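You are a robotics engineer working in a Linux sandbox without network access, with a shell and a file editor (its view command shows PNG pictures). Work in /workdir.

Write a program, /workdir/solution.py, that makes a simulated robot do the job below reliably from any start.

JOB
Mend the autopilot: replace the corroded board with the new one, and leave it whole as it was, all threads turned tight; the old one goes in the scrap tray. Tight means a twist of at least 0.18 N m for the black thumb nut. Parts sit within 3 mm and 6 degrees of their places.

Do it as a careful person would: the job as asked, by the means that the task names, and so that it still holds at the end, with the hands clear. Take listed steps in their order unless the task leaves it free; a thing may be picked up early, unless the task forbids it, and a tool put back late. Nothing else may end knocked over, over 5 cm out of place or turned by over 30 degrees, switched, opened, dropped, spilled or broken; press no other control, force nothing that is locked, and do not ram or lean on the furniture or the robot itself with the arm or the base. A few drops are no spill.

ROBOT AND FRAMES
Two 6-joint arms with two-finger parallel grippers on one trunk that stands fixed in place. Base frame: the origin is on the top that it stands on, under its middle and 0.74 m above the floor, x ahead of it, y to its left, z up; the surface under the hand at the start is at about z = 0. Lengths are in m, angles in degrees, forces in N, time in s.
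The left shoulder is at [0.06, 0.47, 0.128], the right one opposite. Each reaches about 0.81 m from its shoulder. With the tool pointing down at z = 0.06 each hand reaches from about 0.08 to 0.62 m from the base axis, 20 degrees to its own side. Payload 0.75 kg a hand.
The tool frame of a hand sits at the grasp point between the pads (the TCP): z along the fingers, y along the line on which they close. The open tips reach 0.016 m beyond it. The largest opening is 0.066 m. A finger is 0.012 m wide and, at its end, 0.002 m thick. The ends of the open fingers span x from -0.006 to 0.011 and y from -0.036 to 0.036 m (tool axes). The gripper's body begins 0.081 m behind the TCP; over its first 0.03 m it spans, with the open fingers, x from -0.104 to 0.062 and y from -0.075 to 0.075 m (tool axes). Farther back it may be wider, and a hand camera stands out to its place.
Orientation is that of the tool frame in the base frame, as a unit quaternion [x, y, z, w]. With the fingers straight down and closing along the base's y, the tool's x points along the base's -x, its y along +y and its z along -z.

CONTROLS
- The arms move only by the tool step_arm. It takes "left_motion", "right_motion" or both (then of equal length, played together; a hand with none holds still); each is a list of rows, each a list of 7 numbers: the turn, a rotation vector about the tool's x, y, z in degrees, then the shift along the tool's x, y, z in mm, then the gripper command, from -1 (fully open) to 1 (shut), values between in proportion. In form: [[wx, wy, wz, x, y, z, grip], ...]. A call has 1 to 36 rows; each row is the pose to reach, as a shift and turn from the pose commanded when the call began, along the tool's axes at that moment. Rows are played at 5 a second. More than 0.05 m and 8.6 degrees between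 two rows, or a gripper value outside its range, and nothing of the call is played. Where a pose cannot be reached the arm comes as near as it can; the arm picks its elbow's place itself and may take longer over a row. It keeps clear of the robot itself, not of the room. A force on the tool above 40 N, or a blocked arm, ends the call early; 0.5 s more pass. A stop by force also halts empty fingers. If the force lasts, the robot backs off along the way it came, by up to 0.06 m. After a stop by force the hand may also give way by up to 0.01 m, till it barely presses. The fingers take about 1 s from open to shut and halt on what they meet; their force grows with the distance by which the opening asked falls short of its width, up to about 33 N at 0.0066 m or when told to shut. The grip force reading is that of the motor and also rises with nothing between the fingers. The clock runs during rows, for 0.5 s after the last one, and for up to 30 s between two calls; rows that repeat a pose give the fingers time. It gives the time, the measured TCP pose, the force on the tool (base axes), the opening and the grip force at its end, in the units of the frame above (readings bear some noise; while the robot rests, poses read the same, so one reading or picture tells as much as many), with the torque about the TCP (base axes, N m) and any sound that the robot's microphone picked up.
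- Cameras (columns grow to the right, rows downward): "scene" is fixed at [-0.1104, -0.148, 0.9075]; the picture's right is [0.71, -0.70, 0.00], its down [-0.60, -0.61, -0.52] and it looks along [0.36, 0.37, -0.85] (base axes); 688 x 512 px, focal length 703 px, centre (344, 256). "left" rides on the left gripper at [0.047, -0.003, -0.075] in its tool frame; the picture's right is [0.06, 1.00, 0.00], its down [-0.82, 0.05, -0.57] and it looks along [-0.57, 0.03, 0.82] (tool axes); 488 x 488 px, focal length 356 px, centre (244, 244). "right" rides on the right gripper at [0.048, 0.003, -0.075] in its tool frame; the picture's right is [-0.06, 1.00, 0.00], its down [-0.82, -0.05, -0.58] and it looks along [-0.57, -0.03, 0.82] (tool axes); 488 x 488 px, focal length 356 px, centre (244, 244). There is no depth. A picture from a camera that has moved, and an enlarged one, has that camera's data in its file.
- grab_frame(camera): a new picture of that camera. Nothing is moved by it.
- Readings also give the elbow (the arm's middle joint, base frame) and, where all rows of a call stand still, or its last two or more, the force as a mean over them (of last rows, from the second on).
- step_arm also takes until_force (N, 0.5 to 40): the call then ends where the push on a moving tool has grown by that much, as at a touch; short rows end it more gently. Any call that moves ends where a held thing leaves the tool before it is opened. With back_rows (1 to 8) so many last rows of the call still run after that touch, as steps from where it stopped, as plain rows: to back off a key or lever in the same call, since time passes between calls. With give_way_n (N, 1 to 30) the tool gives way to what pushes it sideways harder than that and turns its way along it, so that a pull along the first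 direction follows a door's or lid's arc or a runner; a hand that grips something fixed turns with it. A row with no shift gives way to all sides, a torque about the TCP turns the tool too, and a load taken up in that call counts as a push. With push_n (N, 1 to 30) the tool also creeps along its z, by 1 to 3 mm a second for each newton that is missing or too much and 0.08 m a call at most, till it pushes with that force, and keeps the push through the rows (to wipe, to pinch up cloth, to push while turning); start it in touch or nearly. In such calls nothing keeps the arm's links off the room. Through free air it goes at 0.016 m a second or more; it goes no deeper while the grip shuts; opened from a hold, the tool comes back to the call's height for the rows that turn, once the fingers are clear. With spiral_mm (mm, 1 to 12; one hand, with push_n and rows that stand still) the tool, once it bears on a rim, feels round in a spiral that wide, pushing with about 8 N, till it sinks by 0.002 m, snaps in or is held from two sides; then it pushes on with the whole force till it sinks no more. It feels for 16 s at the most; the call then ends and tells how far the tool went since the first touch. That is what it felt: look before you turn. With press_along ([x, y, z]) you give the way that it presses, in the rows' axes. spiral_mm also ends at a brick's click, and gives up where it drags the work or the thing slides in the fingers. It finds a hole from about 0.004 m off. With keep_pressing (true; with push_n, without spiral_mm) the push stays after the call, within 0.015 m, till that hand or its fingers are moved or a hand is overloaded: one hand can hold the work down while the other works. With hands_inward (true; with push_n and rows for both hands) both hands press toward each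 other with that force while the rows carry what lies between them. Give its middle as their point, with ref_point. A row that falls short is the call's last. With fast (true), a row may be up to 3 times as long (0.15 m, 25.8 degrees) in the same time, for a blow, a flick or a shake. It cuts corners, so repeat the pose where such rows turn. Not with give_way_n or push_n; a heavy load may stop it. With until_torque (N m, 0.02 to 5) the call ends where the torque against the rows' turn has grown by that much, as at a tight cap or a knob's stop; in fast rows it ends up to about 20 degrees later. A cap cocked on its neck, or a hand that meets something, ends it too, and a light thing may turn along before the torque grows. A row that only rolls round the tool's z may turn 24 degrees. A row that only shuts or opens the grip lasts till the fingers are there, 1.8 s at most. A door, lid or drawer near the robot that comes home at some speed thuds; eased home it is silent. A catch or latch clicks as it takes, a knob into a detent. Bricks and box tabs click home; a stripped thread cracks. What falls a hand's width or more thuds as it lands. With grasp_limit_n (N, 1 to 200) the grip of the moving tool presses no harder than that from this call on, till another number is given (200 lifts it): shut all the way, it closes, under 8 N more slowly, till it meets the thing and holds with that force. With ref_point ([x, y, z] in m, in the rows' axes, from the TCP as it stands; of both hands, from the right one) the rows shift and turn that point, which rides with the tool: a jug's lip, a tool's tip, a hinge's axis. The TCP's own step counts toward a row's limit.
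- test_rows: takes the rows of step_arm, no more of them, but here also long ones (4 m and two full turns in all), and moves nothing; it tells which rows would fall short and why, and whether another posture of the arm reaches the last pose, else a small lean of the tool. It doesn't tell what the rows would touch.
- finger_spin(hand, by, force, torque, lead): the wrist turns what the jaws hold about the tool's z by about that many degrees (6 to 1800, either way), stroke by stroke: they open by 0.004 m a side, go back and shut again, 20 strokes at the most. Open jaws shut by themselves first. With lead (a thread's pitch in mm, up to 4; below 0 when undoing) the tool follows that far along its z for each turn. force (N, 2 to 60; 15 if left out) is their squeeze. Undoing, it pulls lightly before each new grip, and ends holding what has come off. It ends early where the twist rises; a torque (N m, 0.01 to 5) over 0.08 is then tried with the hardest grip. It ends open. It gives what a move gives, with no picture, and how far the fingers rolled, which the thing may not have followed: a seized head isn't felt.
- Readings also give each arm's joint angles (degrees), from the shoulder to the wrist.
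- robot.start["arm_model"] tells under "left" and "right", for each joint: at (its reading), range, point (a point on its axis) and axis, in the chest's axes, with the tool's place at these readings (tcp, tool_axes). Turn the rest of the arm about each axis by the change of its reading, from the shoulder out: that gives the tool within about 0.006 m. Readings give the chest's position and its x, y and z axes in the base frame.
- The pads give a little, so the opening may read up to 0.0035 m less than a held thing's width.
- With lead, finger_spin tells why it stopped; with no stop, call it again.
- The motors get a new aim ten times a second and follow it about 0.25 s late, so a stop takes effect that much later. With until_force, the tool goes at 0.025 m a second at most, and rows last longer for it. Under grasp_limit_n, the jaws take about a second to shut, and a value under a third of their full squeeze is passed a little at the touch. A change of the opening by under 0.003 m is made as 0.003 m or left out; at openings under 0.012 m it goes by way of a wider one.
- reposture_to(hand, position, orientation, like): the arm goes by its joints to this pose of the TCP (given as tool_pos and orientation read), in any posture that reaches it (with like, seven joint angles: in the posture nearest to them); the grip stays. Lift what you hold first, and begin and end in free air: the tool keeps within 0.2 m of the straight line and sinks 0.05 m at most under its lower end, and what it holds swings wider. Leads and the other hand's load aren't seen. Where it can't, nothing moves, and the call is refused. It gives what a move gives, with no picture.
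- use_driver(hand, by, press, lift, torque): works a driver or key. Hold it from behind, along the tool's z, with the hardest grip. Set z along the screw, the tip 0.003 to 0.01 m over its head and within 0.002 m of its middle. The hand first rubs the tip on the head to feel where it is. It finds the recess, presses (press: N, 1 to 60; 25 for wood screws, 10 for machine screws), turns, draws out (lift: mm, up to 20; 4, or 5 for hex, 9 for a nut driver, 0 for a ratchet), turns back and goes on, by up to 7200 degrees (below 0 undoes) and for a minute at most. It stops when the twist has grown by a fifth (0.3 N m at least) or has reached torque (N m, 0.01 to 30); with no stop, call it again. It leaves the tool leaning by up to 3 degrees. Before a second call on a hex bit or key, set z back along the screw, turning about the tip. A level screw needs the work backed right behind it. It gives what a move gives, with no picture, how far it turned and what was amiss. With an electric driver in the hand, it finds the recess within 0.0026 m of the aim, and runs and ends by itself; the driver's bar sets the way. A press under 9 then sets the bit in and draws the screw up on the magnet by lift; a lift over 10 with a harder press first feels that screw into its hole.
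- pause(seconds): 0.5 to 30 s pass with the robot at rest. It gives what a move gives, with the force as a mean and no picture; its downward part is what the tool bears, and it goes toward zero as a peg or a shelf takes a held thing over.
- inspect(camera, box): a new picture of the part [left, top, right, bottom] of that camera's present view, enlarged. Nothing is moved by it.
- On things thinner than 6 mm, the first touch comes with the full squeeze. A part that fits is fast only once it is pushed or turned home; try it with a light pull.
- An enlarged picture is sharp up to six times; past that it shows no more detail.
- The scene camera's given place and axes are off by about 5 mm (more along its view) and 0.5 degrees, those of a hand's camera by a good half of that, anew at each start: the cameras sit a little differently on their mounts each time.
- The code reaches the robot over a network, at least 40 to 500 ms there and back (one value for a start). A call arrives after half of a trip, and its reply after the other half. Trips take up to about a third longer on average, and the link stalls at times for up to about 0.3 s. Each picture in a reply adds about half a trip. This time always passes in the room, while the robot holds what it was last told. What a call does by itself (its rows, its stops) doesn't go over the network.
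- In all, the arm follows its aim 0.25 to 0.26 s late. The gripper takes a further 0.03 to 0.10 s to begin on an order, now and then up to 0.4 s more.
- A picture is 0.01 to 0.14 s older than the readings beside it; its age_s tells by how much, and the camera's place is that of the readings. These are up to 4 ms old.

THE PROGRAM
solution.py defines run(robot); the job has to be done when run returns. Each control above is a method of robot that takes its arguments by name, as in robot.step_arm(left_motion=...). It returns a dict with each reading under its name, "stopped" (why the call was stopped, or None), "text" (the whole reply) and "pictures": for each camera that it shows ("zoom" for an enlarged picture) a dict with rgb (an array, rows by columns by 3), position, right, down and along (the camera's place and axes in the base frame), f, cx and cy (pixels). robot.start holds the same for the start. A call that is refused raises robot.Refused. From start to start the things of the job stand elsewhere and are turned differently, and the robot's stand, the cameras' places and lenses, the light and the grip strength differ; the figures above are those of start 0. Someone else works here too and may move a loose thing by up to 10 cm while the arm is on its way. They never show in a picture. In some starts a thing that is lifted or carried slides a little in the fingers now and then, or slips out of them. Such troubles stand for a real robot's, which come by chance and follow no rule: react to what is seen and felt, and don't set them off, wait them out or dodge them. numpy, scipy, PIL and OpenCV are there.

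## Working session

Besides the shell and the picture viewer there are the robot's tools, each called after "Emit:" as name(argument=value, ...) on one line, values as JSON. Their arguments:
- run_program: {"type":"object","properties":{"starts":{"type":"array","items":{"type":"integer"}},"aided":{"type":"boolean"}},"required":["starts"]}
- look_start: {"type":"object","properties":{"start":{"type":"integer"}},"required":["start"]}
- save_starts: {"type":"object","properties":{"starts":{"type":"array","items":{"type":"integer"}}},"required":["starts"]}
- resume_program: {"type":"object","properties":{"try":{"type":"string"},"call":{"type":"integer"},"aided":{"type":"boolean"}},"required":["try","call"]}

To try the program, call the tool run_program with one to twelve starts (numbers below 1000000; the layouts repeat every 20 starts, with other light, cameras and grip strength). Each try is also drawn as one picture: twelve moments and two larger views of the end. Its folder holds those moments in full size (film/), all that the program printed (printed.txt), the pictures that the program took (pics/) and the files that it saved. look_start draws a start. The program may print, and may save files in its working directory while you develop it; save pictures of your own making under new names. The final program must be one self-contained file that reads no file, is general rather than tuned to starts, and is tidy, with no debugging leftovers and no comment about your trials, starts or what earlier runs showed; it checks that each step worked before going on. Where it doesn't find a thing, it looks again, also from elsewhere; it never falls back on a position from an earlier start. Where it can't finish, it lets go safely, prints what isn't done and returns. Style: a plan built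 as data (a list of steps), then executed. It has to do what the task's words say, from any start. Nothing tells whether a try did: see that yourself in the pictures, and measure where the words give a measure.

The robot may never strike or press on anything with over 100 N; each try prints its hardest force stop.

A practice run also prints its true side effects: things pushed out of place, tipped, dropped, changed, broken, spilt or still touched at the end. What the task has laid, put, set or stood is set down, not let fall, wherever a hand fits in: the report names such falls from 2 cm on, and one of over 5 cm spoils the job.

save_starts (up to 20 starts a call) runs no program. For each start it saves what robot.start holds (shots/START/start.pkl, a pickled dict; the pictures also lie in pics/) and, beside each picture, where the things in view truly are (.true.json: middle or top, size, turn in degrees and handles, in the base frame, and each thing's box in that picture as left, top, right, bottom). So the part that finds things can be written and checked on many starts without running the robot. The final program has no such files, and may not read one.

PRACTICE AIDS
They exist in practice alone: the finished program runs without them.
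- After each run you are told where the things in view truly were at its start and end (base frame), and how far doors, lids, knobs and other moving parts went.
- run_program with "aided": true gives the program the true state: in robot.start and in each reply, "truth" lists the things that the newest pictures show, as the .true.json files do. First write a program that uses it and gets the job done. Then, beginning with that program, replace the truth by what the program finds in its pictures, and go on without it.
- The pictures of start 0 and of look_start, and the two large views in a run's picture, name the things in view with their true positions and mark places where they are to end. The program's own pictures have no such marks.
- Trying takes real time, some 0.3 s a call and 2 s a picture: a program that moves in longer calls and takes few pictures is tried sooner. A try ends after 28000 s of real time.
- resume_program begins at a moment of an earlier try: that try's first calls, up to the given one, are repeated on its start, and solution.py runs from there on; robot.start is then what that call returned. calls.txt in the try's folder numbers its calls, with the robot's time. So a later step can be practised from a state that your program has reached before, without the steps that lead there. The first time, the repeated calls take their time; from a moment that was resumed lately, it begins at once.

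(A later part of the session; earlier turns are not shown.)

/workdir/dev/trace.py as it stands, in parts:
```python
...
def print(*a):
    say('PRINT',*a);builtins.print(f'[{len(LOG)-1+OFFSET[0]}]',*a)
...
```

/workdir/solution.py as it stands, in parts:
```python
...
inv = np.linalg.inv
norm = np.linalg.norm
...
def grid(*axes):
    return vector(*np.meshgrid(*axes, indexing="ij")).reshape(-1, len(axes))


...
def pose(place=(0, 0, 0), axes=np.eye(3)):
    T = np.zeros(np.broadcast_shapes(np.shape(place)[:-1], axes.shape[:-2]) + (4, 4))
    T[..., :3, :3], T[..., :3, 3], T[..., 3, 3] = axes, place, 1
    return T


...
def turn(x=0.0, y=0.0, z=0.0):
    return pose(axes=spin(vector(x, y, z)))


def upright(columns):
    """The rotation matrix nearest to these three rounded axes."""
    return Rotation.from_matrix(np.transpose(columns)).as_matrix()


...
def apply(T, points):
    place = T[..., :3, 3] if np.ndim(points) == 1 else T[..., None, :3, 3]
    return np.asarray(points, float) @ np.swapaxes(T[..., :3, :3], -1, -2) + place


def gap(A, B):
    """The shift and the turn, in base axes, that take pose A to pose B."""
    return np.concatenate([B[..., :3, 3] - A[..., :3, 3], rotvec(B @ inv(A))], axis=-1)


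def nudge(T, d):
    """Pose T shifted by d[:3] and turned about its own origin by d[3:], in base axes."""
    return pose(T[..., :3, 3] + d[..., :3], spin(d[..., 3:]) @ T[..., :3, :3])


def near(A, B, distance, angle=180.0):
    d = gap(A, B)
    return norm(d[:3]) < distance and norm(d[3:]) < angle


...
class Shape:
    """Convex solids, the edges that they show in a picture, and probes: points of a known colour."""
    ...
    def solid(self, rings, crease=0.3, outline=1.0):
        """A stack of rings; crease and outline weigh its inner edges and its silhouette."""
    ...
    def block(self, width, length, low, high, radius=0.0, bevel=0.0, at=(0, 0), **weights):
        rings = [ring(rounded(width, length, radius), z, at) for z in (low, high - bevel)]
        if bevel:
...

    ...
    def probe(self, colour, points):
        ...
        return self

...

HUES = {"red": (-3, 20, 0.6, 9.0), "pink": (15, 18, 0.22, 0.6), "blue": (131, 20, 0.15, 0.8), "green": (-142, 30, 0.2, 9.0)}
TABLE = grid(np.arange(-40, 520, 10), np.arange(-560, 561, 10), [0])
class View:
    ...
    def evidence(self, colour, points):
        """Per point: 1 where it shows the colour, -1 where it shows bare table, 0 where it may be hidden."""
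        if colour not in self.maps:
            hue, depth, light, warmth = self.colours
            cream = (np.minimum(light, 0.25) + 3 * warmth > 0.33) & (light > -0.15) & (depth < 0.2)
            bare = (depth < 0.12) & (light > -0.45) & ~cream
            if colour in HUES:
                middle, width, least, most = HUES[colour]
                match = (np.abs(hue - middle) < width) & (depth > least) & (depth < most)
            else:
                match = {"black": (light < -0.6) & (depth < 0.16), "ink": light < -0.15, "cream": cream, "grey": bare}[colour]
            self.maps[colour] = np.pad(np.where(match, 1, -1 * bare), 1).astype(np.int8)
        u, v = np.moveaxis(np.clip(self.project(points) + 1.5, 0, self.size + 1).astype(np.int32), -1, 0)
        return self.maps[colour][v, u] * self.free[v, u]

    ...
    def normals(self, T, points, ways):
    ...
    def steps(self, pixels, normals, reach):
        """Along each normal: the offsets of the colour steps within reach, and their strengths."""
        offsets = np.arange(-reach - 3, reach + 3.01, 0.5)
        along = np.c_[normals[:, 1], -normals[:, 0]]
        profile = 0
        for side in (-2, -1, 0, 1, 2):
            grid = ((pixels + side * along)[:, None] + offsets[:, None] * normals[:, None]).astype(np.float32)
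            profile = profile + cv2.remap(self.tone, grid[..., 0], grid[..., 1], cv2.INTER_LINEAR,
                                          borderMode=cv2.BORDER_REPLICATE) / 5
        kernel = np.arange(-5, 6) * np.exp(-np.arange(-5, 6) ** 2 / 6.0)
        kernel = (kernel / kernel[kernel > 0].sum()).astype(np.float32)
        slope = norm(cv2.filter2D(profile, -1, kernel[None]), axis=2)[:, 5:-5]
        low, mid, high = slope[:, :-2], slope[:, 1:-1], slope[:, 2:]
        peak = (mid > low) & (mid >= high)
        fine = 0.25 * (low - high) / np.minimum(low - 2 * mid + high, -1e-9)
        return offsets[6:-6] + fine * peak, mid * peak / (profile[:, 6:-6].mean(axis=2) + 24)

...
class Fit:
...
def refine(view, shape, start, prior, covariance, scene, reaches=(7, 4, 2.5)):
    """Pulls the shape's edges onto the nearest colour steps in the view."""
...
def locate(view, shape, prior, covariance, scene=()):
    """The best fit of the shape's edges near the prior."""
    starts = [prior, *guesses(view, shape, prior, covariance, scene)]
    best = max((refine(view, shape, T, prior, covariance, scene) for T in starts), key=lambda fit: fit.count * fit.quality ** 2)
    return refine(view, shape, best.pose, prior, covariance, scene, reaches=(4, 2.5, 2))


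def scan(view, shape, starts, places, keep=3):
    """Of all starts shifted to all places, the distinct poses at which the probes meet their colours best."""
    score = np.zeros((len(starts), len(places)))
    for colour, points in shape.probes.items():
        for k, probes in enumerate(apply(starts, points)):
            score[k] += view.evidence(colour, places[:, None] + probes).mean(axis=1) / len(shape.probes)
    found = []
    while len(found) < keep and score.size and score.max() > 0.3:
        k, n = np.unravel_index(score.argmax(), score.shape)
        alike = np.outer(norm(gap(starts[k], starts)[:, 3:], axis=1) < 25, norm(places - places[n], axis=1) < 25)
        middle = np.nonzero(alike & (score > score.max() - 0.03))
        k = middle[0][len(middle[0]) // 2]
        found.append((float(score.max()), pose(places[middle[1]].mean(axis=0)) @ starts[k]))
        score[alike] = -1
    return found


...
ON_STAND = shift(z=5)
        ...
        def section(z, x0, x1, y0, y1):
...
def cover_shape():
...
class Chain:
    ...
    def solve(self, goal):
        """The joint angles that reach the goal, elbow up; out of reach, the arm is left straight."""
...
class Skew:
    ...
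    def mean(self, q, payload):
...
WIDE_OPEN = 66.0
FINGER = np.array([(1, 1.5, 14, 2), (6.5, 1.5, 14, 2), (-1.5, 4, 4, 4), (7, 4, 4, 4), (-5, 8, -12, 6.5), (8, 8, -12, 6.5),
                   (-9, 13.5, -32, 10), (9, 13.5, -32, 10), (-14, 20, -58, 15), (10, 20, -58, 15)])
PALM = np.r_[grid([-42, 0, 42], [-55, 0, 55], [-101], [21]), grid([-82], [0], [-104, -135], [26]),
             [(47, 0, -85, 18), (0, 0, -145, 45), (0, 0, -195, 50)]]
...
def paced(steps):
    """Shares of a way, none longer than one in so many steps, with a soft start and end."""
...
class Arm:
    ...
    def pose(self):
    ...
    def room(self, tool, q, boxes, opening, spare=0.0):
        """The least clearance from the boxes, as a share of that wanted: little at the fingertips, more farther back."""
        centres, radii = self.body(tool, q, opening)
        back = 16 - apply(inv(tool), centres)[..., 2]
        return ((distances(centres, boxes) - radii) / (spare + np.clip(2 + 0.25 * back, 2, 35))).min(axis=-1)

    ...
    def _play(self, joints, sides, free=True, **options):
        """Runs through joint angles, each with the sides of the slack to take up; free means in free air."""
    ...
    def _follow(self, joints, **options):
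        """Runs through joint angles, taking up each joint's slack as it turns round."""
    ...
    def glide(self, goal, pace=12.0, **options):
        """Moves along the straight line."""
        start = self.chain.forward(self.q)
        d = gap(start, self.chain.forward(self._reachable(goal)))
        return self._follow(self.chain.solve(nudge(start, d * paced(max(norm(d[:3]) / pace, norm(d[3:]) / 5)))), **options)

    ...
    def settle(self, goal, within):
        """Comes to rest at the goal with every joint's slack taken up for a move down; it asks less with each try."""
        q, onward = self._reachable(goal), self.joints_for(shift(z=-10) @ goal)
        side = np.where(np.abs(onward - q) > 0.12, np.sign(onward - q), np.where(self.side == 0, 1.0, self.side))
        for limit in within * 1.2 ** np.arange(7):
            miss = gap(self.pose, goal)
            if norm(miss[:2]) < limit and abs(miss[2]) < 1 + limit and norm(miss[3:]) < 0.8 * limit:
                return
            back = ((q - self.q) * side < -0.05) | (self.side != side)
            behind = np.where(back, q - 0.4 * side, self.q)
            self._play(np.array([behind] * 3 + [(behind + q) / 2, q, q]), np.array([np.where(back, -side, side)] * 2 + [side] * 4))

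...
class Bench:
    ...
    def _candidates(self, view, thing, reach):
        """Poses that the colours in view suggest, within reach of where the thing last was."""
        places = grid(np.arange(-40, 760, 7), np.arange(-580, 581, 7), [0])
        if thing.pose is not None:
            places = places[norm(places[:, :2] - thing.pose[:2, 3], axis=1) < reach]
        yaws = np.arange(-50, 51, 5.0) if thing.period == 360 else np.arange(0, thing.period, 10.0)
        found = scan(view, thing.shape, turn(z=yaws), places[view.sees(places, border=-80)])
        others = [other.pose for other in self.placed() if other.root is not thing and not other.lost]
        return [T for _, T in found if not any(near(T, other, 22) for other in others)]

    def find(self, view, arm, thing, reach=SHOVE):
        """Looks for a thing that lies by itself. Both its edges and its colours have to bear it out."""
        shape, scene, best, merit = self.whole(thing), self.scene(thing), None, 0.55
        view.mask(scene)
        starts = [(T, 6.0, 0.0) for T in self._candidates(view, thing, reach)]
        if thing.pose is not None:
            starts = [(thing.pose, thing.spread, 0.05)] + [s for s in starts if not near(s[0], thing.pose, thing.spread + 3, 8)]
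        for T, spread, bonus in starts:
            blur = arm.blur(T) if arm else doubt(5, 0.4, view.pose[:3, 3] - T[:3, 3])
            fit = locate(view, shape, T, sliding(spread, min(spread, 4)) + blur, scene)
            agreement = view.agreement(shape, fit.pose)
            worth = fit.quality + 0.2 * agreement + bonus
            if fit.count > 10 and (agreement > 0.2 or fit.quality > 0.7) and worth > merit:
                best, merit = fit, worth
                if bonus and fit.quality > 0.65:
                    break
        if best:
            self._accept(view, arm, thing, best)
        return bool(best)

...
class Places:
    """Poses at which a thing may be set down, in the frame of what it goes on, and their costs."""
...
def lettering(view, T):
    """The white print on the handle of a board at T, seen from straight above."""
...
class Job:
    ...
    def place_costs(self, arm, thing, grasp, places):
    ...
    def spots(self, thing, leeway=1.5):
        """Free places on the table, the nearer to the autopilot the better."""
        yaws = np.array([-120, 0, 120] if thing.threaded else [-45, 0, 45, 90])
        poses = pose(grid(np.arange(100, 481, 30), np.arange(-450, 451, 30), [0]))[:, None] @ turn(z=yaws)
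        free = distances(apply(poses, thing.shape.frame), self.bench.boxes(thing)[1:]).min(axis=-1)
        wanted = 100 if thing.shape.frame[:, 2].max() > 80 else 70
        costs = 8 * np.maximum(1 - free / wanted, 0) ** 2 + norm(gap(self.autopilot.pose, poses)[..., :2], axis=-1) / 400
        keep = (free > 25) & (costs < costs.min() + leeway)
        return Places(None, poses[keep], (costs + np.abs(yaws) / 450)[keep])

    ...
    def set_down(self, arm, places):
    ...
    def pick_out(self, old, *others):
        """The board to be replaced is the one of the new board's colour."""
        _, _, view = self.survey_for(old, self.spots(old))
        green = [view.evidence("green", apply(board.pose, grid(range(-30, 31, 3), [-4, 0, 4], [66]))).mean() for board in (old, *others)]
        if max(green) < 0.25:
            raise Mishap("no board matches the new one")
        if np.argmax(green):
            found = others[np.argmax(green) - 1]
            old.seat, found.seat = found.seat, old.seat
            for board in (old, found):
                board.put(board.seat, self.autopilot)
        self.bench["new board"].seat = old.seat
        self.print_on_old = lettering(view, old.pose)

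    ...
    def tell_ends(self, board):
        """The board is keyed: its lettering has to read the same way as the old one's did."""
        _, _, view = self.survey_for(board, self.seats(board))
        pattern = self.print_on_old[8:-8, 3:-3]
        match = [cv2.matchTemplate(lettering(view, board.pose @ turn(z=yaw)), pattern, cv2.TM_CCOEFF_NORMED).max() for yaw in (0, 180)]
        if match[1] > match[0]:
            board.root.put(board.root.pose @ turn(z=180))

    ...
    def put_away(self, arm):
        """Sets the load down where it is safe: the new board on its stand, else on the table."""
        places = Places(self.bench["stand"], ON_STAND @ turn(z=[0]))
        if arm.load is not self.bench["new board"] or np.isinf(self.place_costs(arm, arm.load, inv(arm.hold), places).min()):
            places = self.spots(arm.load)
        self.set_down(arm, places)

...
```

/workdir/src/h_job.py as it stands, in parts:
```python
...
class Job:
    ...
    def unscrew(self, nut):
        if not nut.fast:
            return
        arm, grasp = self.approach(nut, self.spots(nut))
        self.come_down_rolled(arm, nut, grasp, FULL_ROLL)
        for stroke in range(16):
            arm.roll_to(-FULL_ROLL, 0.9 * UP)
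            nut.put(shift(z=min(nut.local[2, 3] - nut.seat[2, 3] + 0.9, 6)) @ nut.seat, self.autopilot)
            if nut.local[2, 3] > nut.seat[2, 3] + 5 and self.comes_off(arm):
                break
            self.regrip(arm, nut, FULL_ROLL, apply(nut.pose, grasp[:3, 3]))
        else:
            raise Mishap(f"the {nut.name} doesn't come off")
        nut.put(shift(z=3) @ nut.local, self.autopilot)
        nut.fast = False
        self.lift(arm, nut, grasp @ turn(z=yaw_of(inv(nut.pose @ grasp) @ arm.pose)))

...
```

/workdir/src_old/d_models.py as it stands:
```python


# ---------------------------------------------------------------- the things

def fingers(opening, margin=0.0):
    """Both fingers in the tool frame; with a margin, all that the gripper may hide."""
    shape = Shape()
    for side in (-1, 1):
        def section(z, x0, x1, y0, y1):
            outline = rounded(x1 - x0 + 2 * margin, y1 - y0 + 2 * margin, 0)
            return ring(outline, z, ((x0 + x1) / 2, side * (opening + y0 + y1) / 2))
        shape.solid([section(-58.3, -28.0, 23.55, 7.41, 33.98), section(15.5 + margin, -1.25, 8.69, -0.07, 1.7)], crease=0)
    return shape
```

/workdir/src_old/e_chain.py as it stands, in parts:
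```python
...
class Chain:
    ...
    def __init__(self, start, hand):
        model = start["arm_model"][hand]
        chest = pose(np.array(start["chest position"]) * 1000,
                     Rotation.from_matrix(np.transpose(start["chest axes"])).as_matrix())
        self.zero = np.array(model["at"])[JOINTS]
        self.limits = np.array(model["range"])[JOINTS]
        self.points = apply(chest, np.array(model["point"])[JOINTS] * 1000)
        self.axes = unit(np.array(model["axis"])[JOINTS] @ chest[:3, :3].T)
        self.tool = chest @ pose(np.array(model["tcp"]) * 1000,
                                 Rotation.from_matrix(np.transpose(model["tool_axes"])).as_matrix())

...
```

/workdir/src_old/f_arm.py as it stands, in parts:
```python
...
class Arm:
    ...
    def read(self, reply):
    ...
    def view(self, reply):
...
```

```bash
cd /workdir && cat src/d_models.py src/e_chain.py; cat dev/mk.sh; awk 'length>120 {print FILENAME": "FNR": "length}' src/*.py
```

```text
# ---------------------------------------------------------------- the things' shapes

STUDS = (76, -76)
SLOTS = (0, 42, -42)
TRAY_FLOOR = 4.0
ON_STAND = shift(z=5)


def fingers_shape(opening, margin=0.0):
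    """Both fingers in the tool frame; with a margin, all that the gripper may hide."""
    shape = Shape()
    for side in (-1, 1):
        def section(z, x0, x1, y0, y1):
            outline = rounded(x1 - x0 + 2 * margin, y1 - y0 + 2 * margin, 0)
            return ring(outline, z, ((x0 + x1) / 2, side * (opening + y0 + y1) / 2))
        shape.solid([section(-58.3, -28.0, 23.55, 7.41, 33.98), section(15.5 + margin, -1.25, 8.69, -0.07, 1.7)], crease=0)
    return shape


def autopilot_shape():
    """The fixed part; its probes are those of the closed autopilot."""
    shape = Shape().block(79.3, 235.4, 0, 4.2, 6, crease=0, outline=0.5).block(100, 194.4, 0, 16, 10.6, 0.8, outline=0.5)
    shape.block(10, 107.4, 0, 14.7, at=(-55, 0), crease=0.5)
    shape.block(86, 180, 16, 35.8, 6.2, 3, outline=0.5).mark(ring(rounded(77.5, 171.5, 2.5), 35.8))
    for at in grid([-27, 27], [-108, 108]):
        shape.mark(ring(circle(3.9, 12), 4.6, at), weight=0.5)
    for y in STUDS:
        shape.rod(6.1, 35.8, 86.7, at=(0, y), outline=0.5).rod(3, 86.7, 113, 1, at=(0, y))
    return shape.probe("blue", cover_shape().probes["blue"] + (0, 0, 16)).probe("green", grid([-56], range(-48, 49, 12), [7]))


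def cover_shape():
    shape = Shape().block(94, 188, 0, 88, 10, 2).block(12.7, 70, 88, 108, 1.7, 0.5, outline=0.5)
    shape.mark([(-47.4, -65.2, 23.8), (-47.4, 65.2, 23.8), (-47.4, 65.2, 68.3), (-47.4, -65.2, 68.3)], (-1, 0, 0), 1.5)
    for y in STUDS:
        shape.mark(ring(circle(4, 12), 88, (0, y)))
    return shape.probe("blue", np.r_[grid([-39, 0, 39], [-84, -42, 0, 42, 84], [82]), grid([-39, 39], [-84, 84], [8, 45])])


def bar_shape():
    shape = Shape().block(16.15, 170, 0, 12, 2.9, 0.6)
    for y in STUDS:
        shape.mark(ring(circle(5.3, 12), 12, (0, y)))
    shape.probe("grey", np.r_[grid([-26, 26], [-70, 0, 70], [6]), grid([0], [-104, 104], [6])])
    return shape.probe("cream", grid([0], np.linspace(-66, 66, 13), [6]))


def nut_shape():
    shape = Shape().rod(9.5, 0, 3.5, outline=0.5).rod(13.3, 3.5, 16, crease=0.5).mark(ring(circle(3.3), 16))
    return shape.probe("black", ring(circle(8, 8), 10)).probe("grey", ring(circle(26, 10), 10))


def board_shape():
    """The plug points down; the lettering on the handle reads toward +x."""
    shape = Shape().block(64, 12, 54.7, 66, 0.8, 0.6).block(64, 1.65, 12.1, 54.7, crease=0, outline=0.5)
    plug = [(28.2, 4.1), (-28.2, 4.1), (-24.05, -4.1), (24.05, -4.1)]
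    shape.solid([ring(plug, 0), ring(plug, 12.1)], crease=0, outline=0.3)
    return shape.probe("green", np.r_[grid([-28, -24, 24, 28], [0], [57, 62]), grid([-27, 27], [0], [20, 35, 48])])


def stand_shape():
    return Shape().block(90.7, 64.6, 0, 14.5, 4.3, 0.7).probe("pink", grid([-38, -19, 0, 19, 38], [-26, -14, 14, 26], [10]))


def tray_shape():
    shape = Shape().solid([ring(rounded(size, size, size / 2 - 48), z) for size, z in ((118, 0), (126, 5), (130, 35))])
    return shape.probe("red", np.r_[grid(*[[-55, -25, 25, 55]] * 2, [28]), grid([-48, 48], [-48, 48], [6])])


def leaflet_shape():
    """A printed sheet that leans back on its foot; the probes lie on its figures and on blank paper."""
    sheet = Shape().block(420, 305, -2, 0, at=(0, 152.5), crease=1.0)
    for u, v in grid([-151.5, -50.5, 50.5, 151.5], [74, 206]):
        sheet.mark(ring(rounded(101, 132, 0), 0, (u, v)), weight=0.3)
    lean = shift(x=-96.5) @ turn(y=30) @ turn(z=-90) @ turn(x=90)
    ink = [(-170, 205), (-140, 195), (-62, 214), (-38, 202), (54, 213), (-175, 88), (-150, 85), (-125, 62),
           (-15, 126), (25, 95), (50, 85), (76, 64), (122, 76), (150, 66), (180, 56)]
    blank = np.r_[grid([10, 70, 130, 190], [290]), grid([-185, -85, 15, 115], [155]), grid([20, 80, 120, 185], [22]),
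                  [(-125, 250), (-150, 255), (45, 250), (75, 125), (125, 105), (180, 105), (-60, 122), (185, 232)]]
    shape = Shape().join(sheet, lean).block(193, 420, 0, 2, crease=0, outline=0)
    return shape.probe("ink", apply(lean, ring(ink, 0))).probe("cream", apply(lean, ring(blank, 0)))


def fixtures():
    """The table, the trunk and the arms' feet, as boxes."""
    return [box((-900, -900, -200), (900, 900, 0)), box((-45, -45, 0), (45, 45, 90)),
            box((-25, -25, 0), (25, 25, 600), shift(z=70) @ turn(y=-19)),
            *(box((-130, y - 100, 0), (160, y + 100, 100)) for y in (470, -470))]


# ---------------------------------------------------------------- the arms' joints

JOINTS = [0, 1, 3, 4, 5, 6]


def read_pose(reply, hand):
    return pose(np.array(reply[hand + "_tool_pos"]) * 1000, Rotation.from_quat(reply[hand + "_orientation"]).as_matrix())


class Chain:
    """The kinematics of one arm, which stands straight up when all joints read zero."""

    LOW = np.array([-150, -95, 24, -130, 12, -171])
    HIGH = np.array([150, 66, 170, 130, 123, 171])
    COMFORT = np.array([20, 10, 35, 60, 20, 80])

    def __init__(self, start, hand):
        model, chest = start["arm_model"][hand], pose(np.array(start["chest position"]) * 1000, upright(start["chest axes"]))
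        self.points = apply(chest, np.array(model["point"])[JOINTS] * 1000)
        self.axes = unit(np.array(model["axis"])[JOINTS] @ chest[:3, :3].T)
        self.tool = chest @ pose(np.array(model["tcp"]) * 1000, upright(model["tool_axes"]))
        self.tool, self.points, self.axes = self.frames(-np.array(model["at"])[JOINTS])
        self.sense = np.sign(self.axes[0, 2])
        self.shoulder, self.wrist = self.points[1], apply(inv(self.tool), self.points[4])

    def frames(self, q):
        """The tool's pose, and each joint's point and axis."""
        T, points, axes = np.eye(4), [], []
        for point, axis, R in zip(self.points, self.axes, np.moveaxis(spin(self.axes * q[..., None]), -3, 0)):
            T = T @ pose(point - R @ point, R)
            points.append(apply(T, point))
            axes.append(T[..., :3, :3] @ axis)
        return T @ self.tool, np.stack(points, axis=-2), np.stack(axes, axis=-2)

    def forward(self, q):
        return self.frames(q)[0]

    def _solve(self, goal):
        x, y, z = np.moveaxis(apply(goal, self.wrist) - self.shoulder, -1, 0)
        upper = self.points[2] - self.shoulder
        a, b, crook = norm(upper), norm(self.points[4] - self.points[2]), np.arctan2(upper[0], upper[2])
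        bend = np.arccos(np.clip((x * x + y * y + z * z - a * a - b * b) / (2 * a * b), -1, 1))
        heading = np.degrees(np.arctan2(y, x))
        lean = np.degrees(np.arctan2(np.hypot(x, y), z) - np.arctan2(b * np.sin(bend), a + b * np.cos(bend)) - crook)
        elbow = np.degrees(bend + crook)
        R = turn(y=-lean - elbow) @ turn(z=-heading) @ goal
        wrist = np.degrees([np.arctan2(R[..., 1, 2], R[..., 0, 2]), np.arccos(np.clip(R[..., 2, 2], -1, 1)),
                            np.arctan2(R[..., 2, 1], -R[..., 2, 0])])
        return vector(heading, lean, elbow, *wrist) * (self.sense, 1, 1, self.sense, 1, self.sense)

    def solve(self, goal):
        """The joint angles that reach the goal, elbow up; out of reach, the arm is left straight."""
        return self._solve(goal @ inv(self.forward(self._solve(goal))) @ goal)

    def strain(self, q):
        """How near a posture is to the joints' limits; infinite beyond them."""
        spare = np.minimum(q - self.LOW, self.HIGH - q) / self.COMFORT
        return np.where(spare < 0, np.inf, np.maximum(1 - spare, 0) ** 2).sum(axis=-1)

    def within_reach(self, T, reach=575.0):
        """The pose drawn in toward the shoulder, on its level, till the wrist is no farther than that."""
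        out = apply(T, self.wrist) - self.shoulder
        most = np.sqrt(np.maximum(np.square(reach) - out[..., 2] ** 2, 150.0 ** 2))
        return pose(out * (1, 1, 0) * np.minimum(most / norm(out[..., :2], axis=-1) - 1, 0)[..., None]) @ T

    def mechanics(self, q):
        """The tool's pose, its Jacobian, and the joints' torques (N m) from the arm's weight and from 1 kg held."""
        T, points, axes = self.frames(q)
        tip = T[..., :3, 3]

        def weight(place, links):
            return 9.81e-3 * np.sum(np.cross(points - place[..., None, :], UP) * axes, axis=-1) * (np.arange(6) < links)

        own = (0.9 * weight((points[..., 1, :] + 3 * points[..., 2, :]) / 4, 2) + 0.7 * weight(points[..., 3, :], 3)
               + 0.4 * weight(points[..., 4, :], 4) + 0.8 * weight(apply(T, (0, 0, -110)), 6))
        columns = np.concatenate([np.radians(np.cross(axes, tip[..., None, :] - points)), axes], axis=-1)
        return T, np.swapaxes(columns, -1, -2), own, weight(tip, 6)


class Skew:
    """How an arm's true tool pose lies from its reading: a Gaussian process, fed by pictures."""

    def __init__(self, chain):
        self.chain = chain
        self.places, self.values, self.noises = [], [], []
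        self.gram = self.solver = np.zeros((0, 0))
        self.postures, self.bumps, self.trend = np.zeros((0, 6)), np.zeros((0, 6)), np.zeros(21)

    def _place(self, q, payload):
        """The posture, its Jacobian, and the effects of joint offsets, the stand, the hand and the load."""
        T, J, _, held = self.chain.mechanics(q)
        stand, hand = np.zeros(J.shape[:-1] + (3,)), np.zeros(J.shape)
        stand[..., 0, 0], stand[..., 1, 1], stand[..., 5, 2] = 12.0, 12.0, 1.0
        stand[..., :3, 2] = np.radians(np.cross(UP, T[..., :3, 3] - (300, 0, 0)))
        hand[..., :3, :3], hand[..., 3:, 3:] = T[..., :3, :3] * (0.3, 0.3, 0.8), T[..., :3, :3] * 0.3
        load = J * (payload * held * (0, 0.2, 0.2, 0.5, 0.5, 0))[..., None, :]
        return q, J, np.concatenate([2.0 * J, stand, hand, load], axis=-1)

    @staticmethod
    def _likeness(apart):
        return 0.5 ** 2 * np.exp(-(apart / 50) ** 2) + 0.2 ** 2 * np.exp(-np.sum((apart / 25) ** 2, axis=-1, keepdims=True))

    def _kernel(self, a, b):
        return (a[1] * self._likeness(a[0] - b[0])) @ b[1].T + a[2] @ b[2].T

    def _cross(self, place):
        return np.hstack([np.zeros((6, 0))] + [self._kernel(place, other) for other in self.places])

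    def mean(self, q, payload):
        _, J, effects = self._place(q, payload)
        offsets = np.sum(self._likeness(q[..., None, :] - self.postures) * self.bumps, axis=-2)
        return (J @ offsets[..., None])[..., 0] + effects @ self.trend

    def covariance(self, q, payload):
        place = self._place(q, payload)
        cross = self._cross(place)
        return self._kernel(place, place) - cross @ self.solver @ cross.T

    def learn(self, q, payload, value, noise):
        """Adds a sighting; the newest counts most."""
        place = self._place(q, payload)
        cross = self._cross(place)
        self.gram = np.block([[self.gram, cross.T], [cross, self._kernel(place, place)]])
        for store, item in ((self.places, place), (self.values, value), (self.noises, noise)):
            store.append(item)
        total = self.gram.copy()
        for k, (other, own) in enumerate(zip(self.places, self.noises)):
            newest = np.array_equal(other[0], q)
            total[6 * k:6 * k + 6, 6 * k:6 * k + 6] += own + (doubt(0.1, 0.04) if newest else doubt(0.5, 0.2))
        self.solver = inv(total)
        weights = (self.solver @ np.concatenate(self.values)).reshape(-1, 6)
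        self.postures = np.array([other[0] for other in self.places])
        self.bumps = np.array([w @ other[1] for w, other in zip(weights, self.places)])
        self.trend = sum(w @ other[2] for w, other in zip(weights, self.places))
#!/bin/bash
# mk.sh          -> final; mk.sh t ['python line'] -> with tracing
cd /workdir
cat src/[a-z]_*.py > solution.py
if [ "$1" = t ]; then cat dev/trace.py >> solution.py; echo "$2" >> solution.py; fi
python3 -m py_compile solution.py; date
src/c_view.py: 5: 124
src/c_view.py: 68: 126
src/c_view.py: 228: 128
src/d_models.py: 18: 123
src/d_models.py: 24: 121
src/d_models.py: 31: 126
src/d_models.py: 39: 123
src/d_models.py: 64: 124
src/e_chain.py: 9: 121
src/e_chain.py: 20: 125
src/e_chain.py: 103: 124
src/f_arm.py: 6: 122
src/f_arm.py: 96: 121
src/f_arm.py: 205: 123
src/f_arm.py: 240: 131
src/g_bench.py: 168: 128
src/h_job.py: 148: 121
src/h_job.py: 354: 137
src/h_job.py: 373: 135
src/h_job.py: 420: 125
```

```bash
cd /workdir && cp solution.py dev/solution_025.py && python3 - <<'EOF'
import re
def sub(f, old, new):
    p=f'src/{f}.py'; s=open(p).read()
    assert s.count(old)==1,(f,old,s.count(old))
    open(p,'w').write(s.replace(old,new))
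sub('c_view','''HUES = {"red": (-3, 20, 0.6, 9.0), "pink": (15, 18, 0.22, 0.6), "blue": (131, 20, 0.15, 0.8), "green": (-142, 30, 0.2, 9.0)}''',
'''# Each colour's hue, how far that may be off, and its least and greatest depth.
HUES = {"red": (-3, 20, 0.6, 9.0), "pink": (15, 18, 0.22, 0.6),
        "blue": (131, 20, 0.15, 0.8), "green": (-142, 30, 0.2, 9.0)}''')
sub('c_view','''                match = {"black": (light < -0.6) & (depth < 0.16), "ink": light < -0.15, "cream": cream, "grey": bare}[colour]''',
'''                black = (light < -0.6) & (depth < 0.16)
                match = {"black": black, "ink": light < -0.15, "cream": cream, "grey": bare}[colour]''')
sub('c_view','''    best = max((refine(view, shape, T, prior, covariance, scene) for T in starts), key=lambda fit: fit.count * fit.quality ** 2)''',
'''    fits = [refine(view, shape, T, prior, covariance, scene) for T in starts]
    best = max(fits, key=lambda fit: fit.count * fit.quality ** 2)''')
sub('c_view','''            grid = ((pixels + side * along)[:, None] + offsets[:, None] * normals[:, None]).astype(np.float32)
            profile = profile + cv2.remap(self.tone, grid[..., 0], grid[..., 1], cv2.INTER_LINEAR,''',
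'''            taps = ((pixels + side * along)[:, None] + offsets[:, None] * normals[:, None]).astype(np.float32)
            profile = profile + cv2.remap(self.tone, taps[..., 0], taps[..., 1], cv2.INTER_LINEAR,''')
sub('d_models','''        shape.solid([section(-58.3, -28.0, 23.55, 7.41, 33.98), section(15.5 + margin, -1.25, 8.69, -0.07, 1.7)], crease=0)''',
'''        root, tip = section(-58.3, -28.0, 23.55, 7.41, 33.98), section(15.5 + margin, -1.25, 8.69, -0.07, 1.7)
        shape.solid([root, tip], crease=0)''')
sub('d_models','''    shape = Shape().block(79.3, 235.4, 0, 4.2, 6, crease=0, outline=0.5).block(100, 194.4, 0, 16, 10.6, 0.8, outline=0.5)
    shape.block(10, 107.4, 0, 14.7, at=(-55, 0), crease=0.5)''',
'''    shape = Shape().block(79.3, 235.4, 0, 4.2, 6, crease=0, outline=0.5)
    shape.block(100, 194.4, 0, 16, 10.6, 0.8, outline=0.5).block(10, 107.4, 0, 14.7, at=(-55, 0), crease=0.5)''')
sub('d_models','''    return shape.probe("blue", cover_shape().probes["blue"] + (0, 0, 16)).probe("green", grid([-56], range(-48, 49, 12), [7]))''',
'''    shape.probe("blue", cover_shape().probes["blue"] + (0, 0, 16))
    return shape.probe("green", grid([-56], range(-48, 49, 12), [7]))''')
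sub('d_models','''    return shape.probe("blue", np.r_[grid([-39, 0, 39], [-84, -42, 0, 42, 84], [82]), grid([-39, 39], [-84, 84], [8, 45])])''',
'''    top, corners = grid([-39, 0, 39], [-84, -42, 0, 42, 84], [82]), grid([-39, 39], [-84, 84], [8, 45])
    return shape.probe("blue", np.r_[top, corners])''')
sub('d_models','''    return Shape().block(90.7, 64.6, 0, 14.5, 4.3, 0.7).probe("pink", grid([-38, -19, 0, 19, 38], [-26, -14, 14, 26], [10]))''',
'''    shape = Shape().block(90.7, 64.6, 0, 14.5, 4.3, 0.7)
    return shape.probe("pink", grid([-38, -19, 0, 19, 38], [-26, -14, 14, 26], [10]))''')
sub('e_chain','''    return pose(np.array(reply[hand + "_tool_pos"]) * 1000, Rotation.from_quat(reply[hand + "_orientation"]).as_matrix())''',
'''    axes = Rotation.from_quat(reply[hand + "_orientation"]).as_matrix()
    return pose(np.array(reply[hand + "_tool_pos"]) * 1000, axes)''')
sub('e_chain','''        model, chest = start["arm_model"][hand], pose(np.array(start["chest position"]) * 1000, upright(start["chest axes"]))''',
'''        model = start["arm_model"][hand]
        chest = pose(np.array(start["chest position"]) * 1000, upright(start["chest axes"]))''')
sub('e_chain','''        return 0.5 ** 2 * np.exp(-(apart / 50) ** 2) + 0.2 ** 2 * np.exp(-np.sum((apart / 25) ** 2, axis=-1, keepdims=True))''',
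'''        own, shared = np.exp(-(apart / 50) ** 2), np.exp(-np.sum((apart / 25) ** 2, axis=-1, keepdims=True))
        return 0.5 ** 2 * own + 0.2 ** 2 * shared''')
sub('f_arm','''FINGER = np.array([(1, 1.5, 14, 2), (6.5, 1.5, 14, 2), (-1.5, 4, 4, 4), (7, 4, 4, 4), (-5, 8, -12, 6.5), (8, 8, -12, 6.5),
                   (-9, 13.5, -32, 10), (9, 13.5, -32, 10), (-14, 20, -58, 15), (10, 20, -58, 15)])''',
'''FINGER = np.array([(1, 1.5, 14, 2), (6.5, 1.5, 14, 2), (-1.5, 4, 4, 4), (7, 4, 4, 4),
                   (-5, 8, -12, 6.5), (8, 8, -12, 6.5), (-9, 13.5, -32, 10), (9, 13.5, -32, 10),
                   (-14, 20, -58, 15), (10, 20, -58, 15)])''')
sub('f_arm','''        """The least clearance from the boxes, as a share of that wanted: little at the fingertips, more farther back."""''',
'''        """The least clearance from the boxes, as a share of that wanted: little at the tips, more farther back."""''')
sub('f_arm','''        return self._follow(self.chain.solve(nudge(start, d * paced(max(norm(d[:3]) / pace, norm(d[3:]) / 5)))), **options)''',
'''        shares = paced(max(norm(d[:3]) / pace, norm(d[3:]) / 5))
        return self._follow(self.chain.solve(nudge(start, d * shares)), **options)''')
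sub('f_arm','''            self._play(np.array([behind] * 3 + [(behind + q) / 2, q, q]), np.array([np.where(back, -side, side)] * 2 + [side] * 4))''',
'''            sides = [np.where(back, -side, side)] * 2 + [side] * 4
            self._play(np.array([behind] * 3 + [(behind + q) / 2, q, q]), np.array(sides))''')
sub('g_bench','''            starts = [(thing.pose, thing.spread, 0.05)] + [s for s in starts if not near(s[0], thing.pose, thing.spread + 3, 8)]''',
'''            elsewhere = [start for start in starts if not near(start[0], thing.pose, thing.spread + 3, 8)]
            starts = [(thing.pose, thing.spread, 0.05), *elsewhere]''')
sub('h_job','''        costs = 8 * np.maximum(1 - free / wanted, 0) ** 2 + norm(gap(self.autopilot.pose, poses)[..., :2], axis=-1) / 400''',
'''        away = norm(gap(self.autopilot.pose, poses)[..., :2], axis=-1)
        costs = 8 * np.maximum(1 - free / wanted, 0) ** 2 + away / 400''')
sub('h_job','''        green = [view.evidence("green", apply(board.pose, grid(range(-30, 31, 3), [-4, 0, 4], [66]))).mean() for board in (old, *others)]''',
'''        handle = grid(range(-30, 31, 3), [-4, 0, 4], [66])
        green = [view.evidence("green", apply(board.pose, handle)).mean() for board in (old, *others)]''')
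sub('h_job','''        match = [cv2.matchTemplate(lettering(view, board.pose @ turn(z=yaw)), pattern, cv2.TM_CCOEFF_NORMED).max() for yaw in (0, 180)]''',
'''        prints = [lettering(view, board.pose @ turn(z=yaw)) for yaw in (0, 180)]
        match = [cv2.matchTemplate(seen, pattern, cv2.TM_CCOEFF_NORMED).max() for seen in prints]''')
sub('h_job','''        places = Places(self.bench["stand"], ON_STAND @ turn(z=[0]))
        if arm.load is not self.bench["new board"] or np.isinf(self.place_costs(arm, arm.load, inv(arm.hold), places).min()):
            places = self.spots(arm.load)
        self.set_down(arm, places)''',
'''        thing, places = arm.load, Places(self.bench["stand"], ON_STAND @ turn(z=[0]))
        if thing is not self.bench["new board"] or np.isinf(self.place_costs(arm, thing, inv(arm.hold), places).min()):
            places = self.spots(thing)
        self.set_down(arm, places)''')
EOF
bash dev/mk.sh; awk 'length>120 {print FILENAME": "FNR": "length}' src/*.py
python3 - <<'EOF'
import ast,re,collections
s=open('/workdir/solution.py').read(); t=ast.parse(s)
defs=set()
for n in ast.walk(t):
    if isinstance(n,(ast.FunctionDef,ast.ClassDef)): defs.add(n.name)
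for n in t.body:
    if isinstance(n,ast.Assign):
        for x in n.targets:
            if isinstance(x,ast.Name): defs.add(x.id)
use=collections.Counter()
stores=collections.Counter()
for n in ast.walk(t):
    if isinstance(n,ast.Name) and isinstance(n.ctx,ast.Load): use[n.id]+=1
    if isinstance(n,ast.Attribute):
        if isinstance(n.ctx,ast.Load): use[n.attr]+=1
        else: stores[n.attr]+=1
print('unused defs',[d for d in defs if not use[d] and not d.startswith('__')])
print('attrs never read',[a for a in stores if not use[a]])
for f in ast.walk(t):
    if isinstance(f,ast.FunctionDef):
        st={n.id for n in ast.walk(f) if isinstance(n,ast.Name) and isinstance(n.ctx,ast.Store)}|{a.arg for a in f.args.args}
        ld={n.id for n in ast.walk(f) if isinstance(n,ast.Name) and isinstance(n.ctx,ast.Load)}
        u=st-ld-{'_','self'}
        if u: print(f.name,u)
print([l for l in s.splitlines() if re.search(r'\b(start \d|run \d|trial|debug|TODO|truth|open\()',l)])
EOF
```

```text
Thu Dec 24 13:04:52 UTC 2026
unused defs ['run']
attrs never read []
unscrew {'stroke'}
[]
```

```bash
cd /workdir && sed -i 's/for stroke in range(16):/for _ in range(16):/' src/h_job.py && grep -n "scan(" dev/*.py | head; python3 - <<'EOF'
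def sub(f, old, new):
    p=f'/workdir/src/{f}.py'; s=open(p).read()
    assert s.count(old)==1,(f,old,s.count(old))
    open(p,'w').write(s.replace(old,new))
sub('c_view','found.append((float(score.max()), pose(places[middle[1]].mean(axis=0)) @ starts[k]))','found.append(pose(places[middle[1]].mean(axis=0)) @ starts[k])')
sub('g_bench','return [T for _, T in found if','return [T for T in found if')
EOF
bash dev/mk.sh; diff dev/solution_025.py solution.py | grep -c '^[<>]'
```

```text
dev/solution_025.py:477:def scan(view, shape, starts, places, keep=3):
dev/solution_025.py:1192:        found = scan(view, thing.shape, turn(z=yaws), places[view.sees(places, border=-80)])
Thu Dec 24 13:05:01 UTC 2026
76
```

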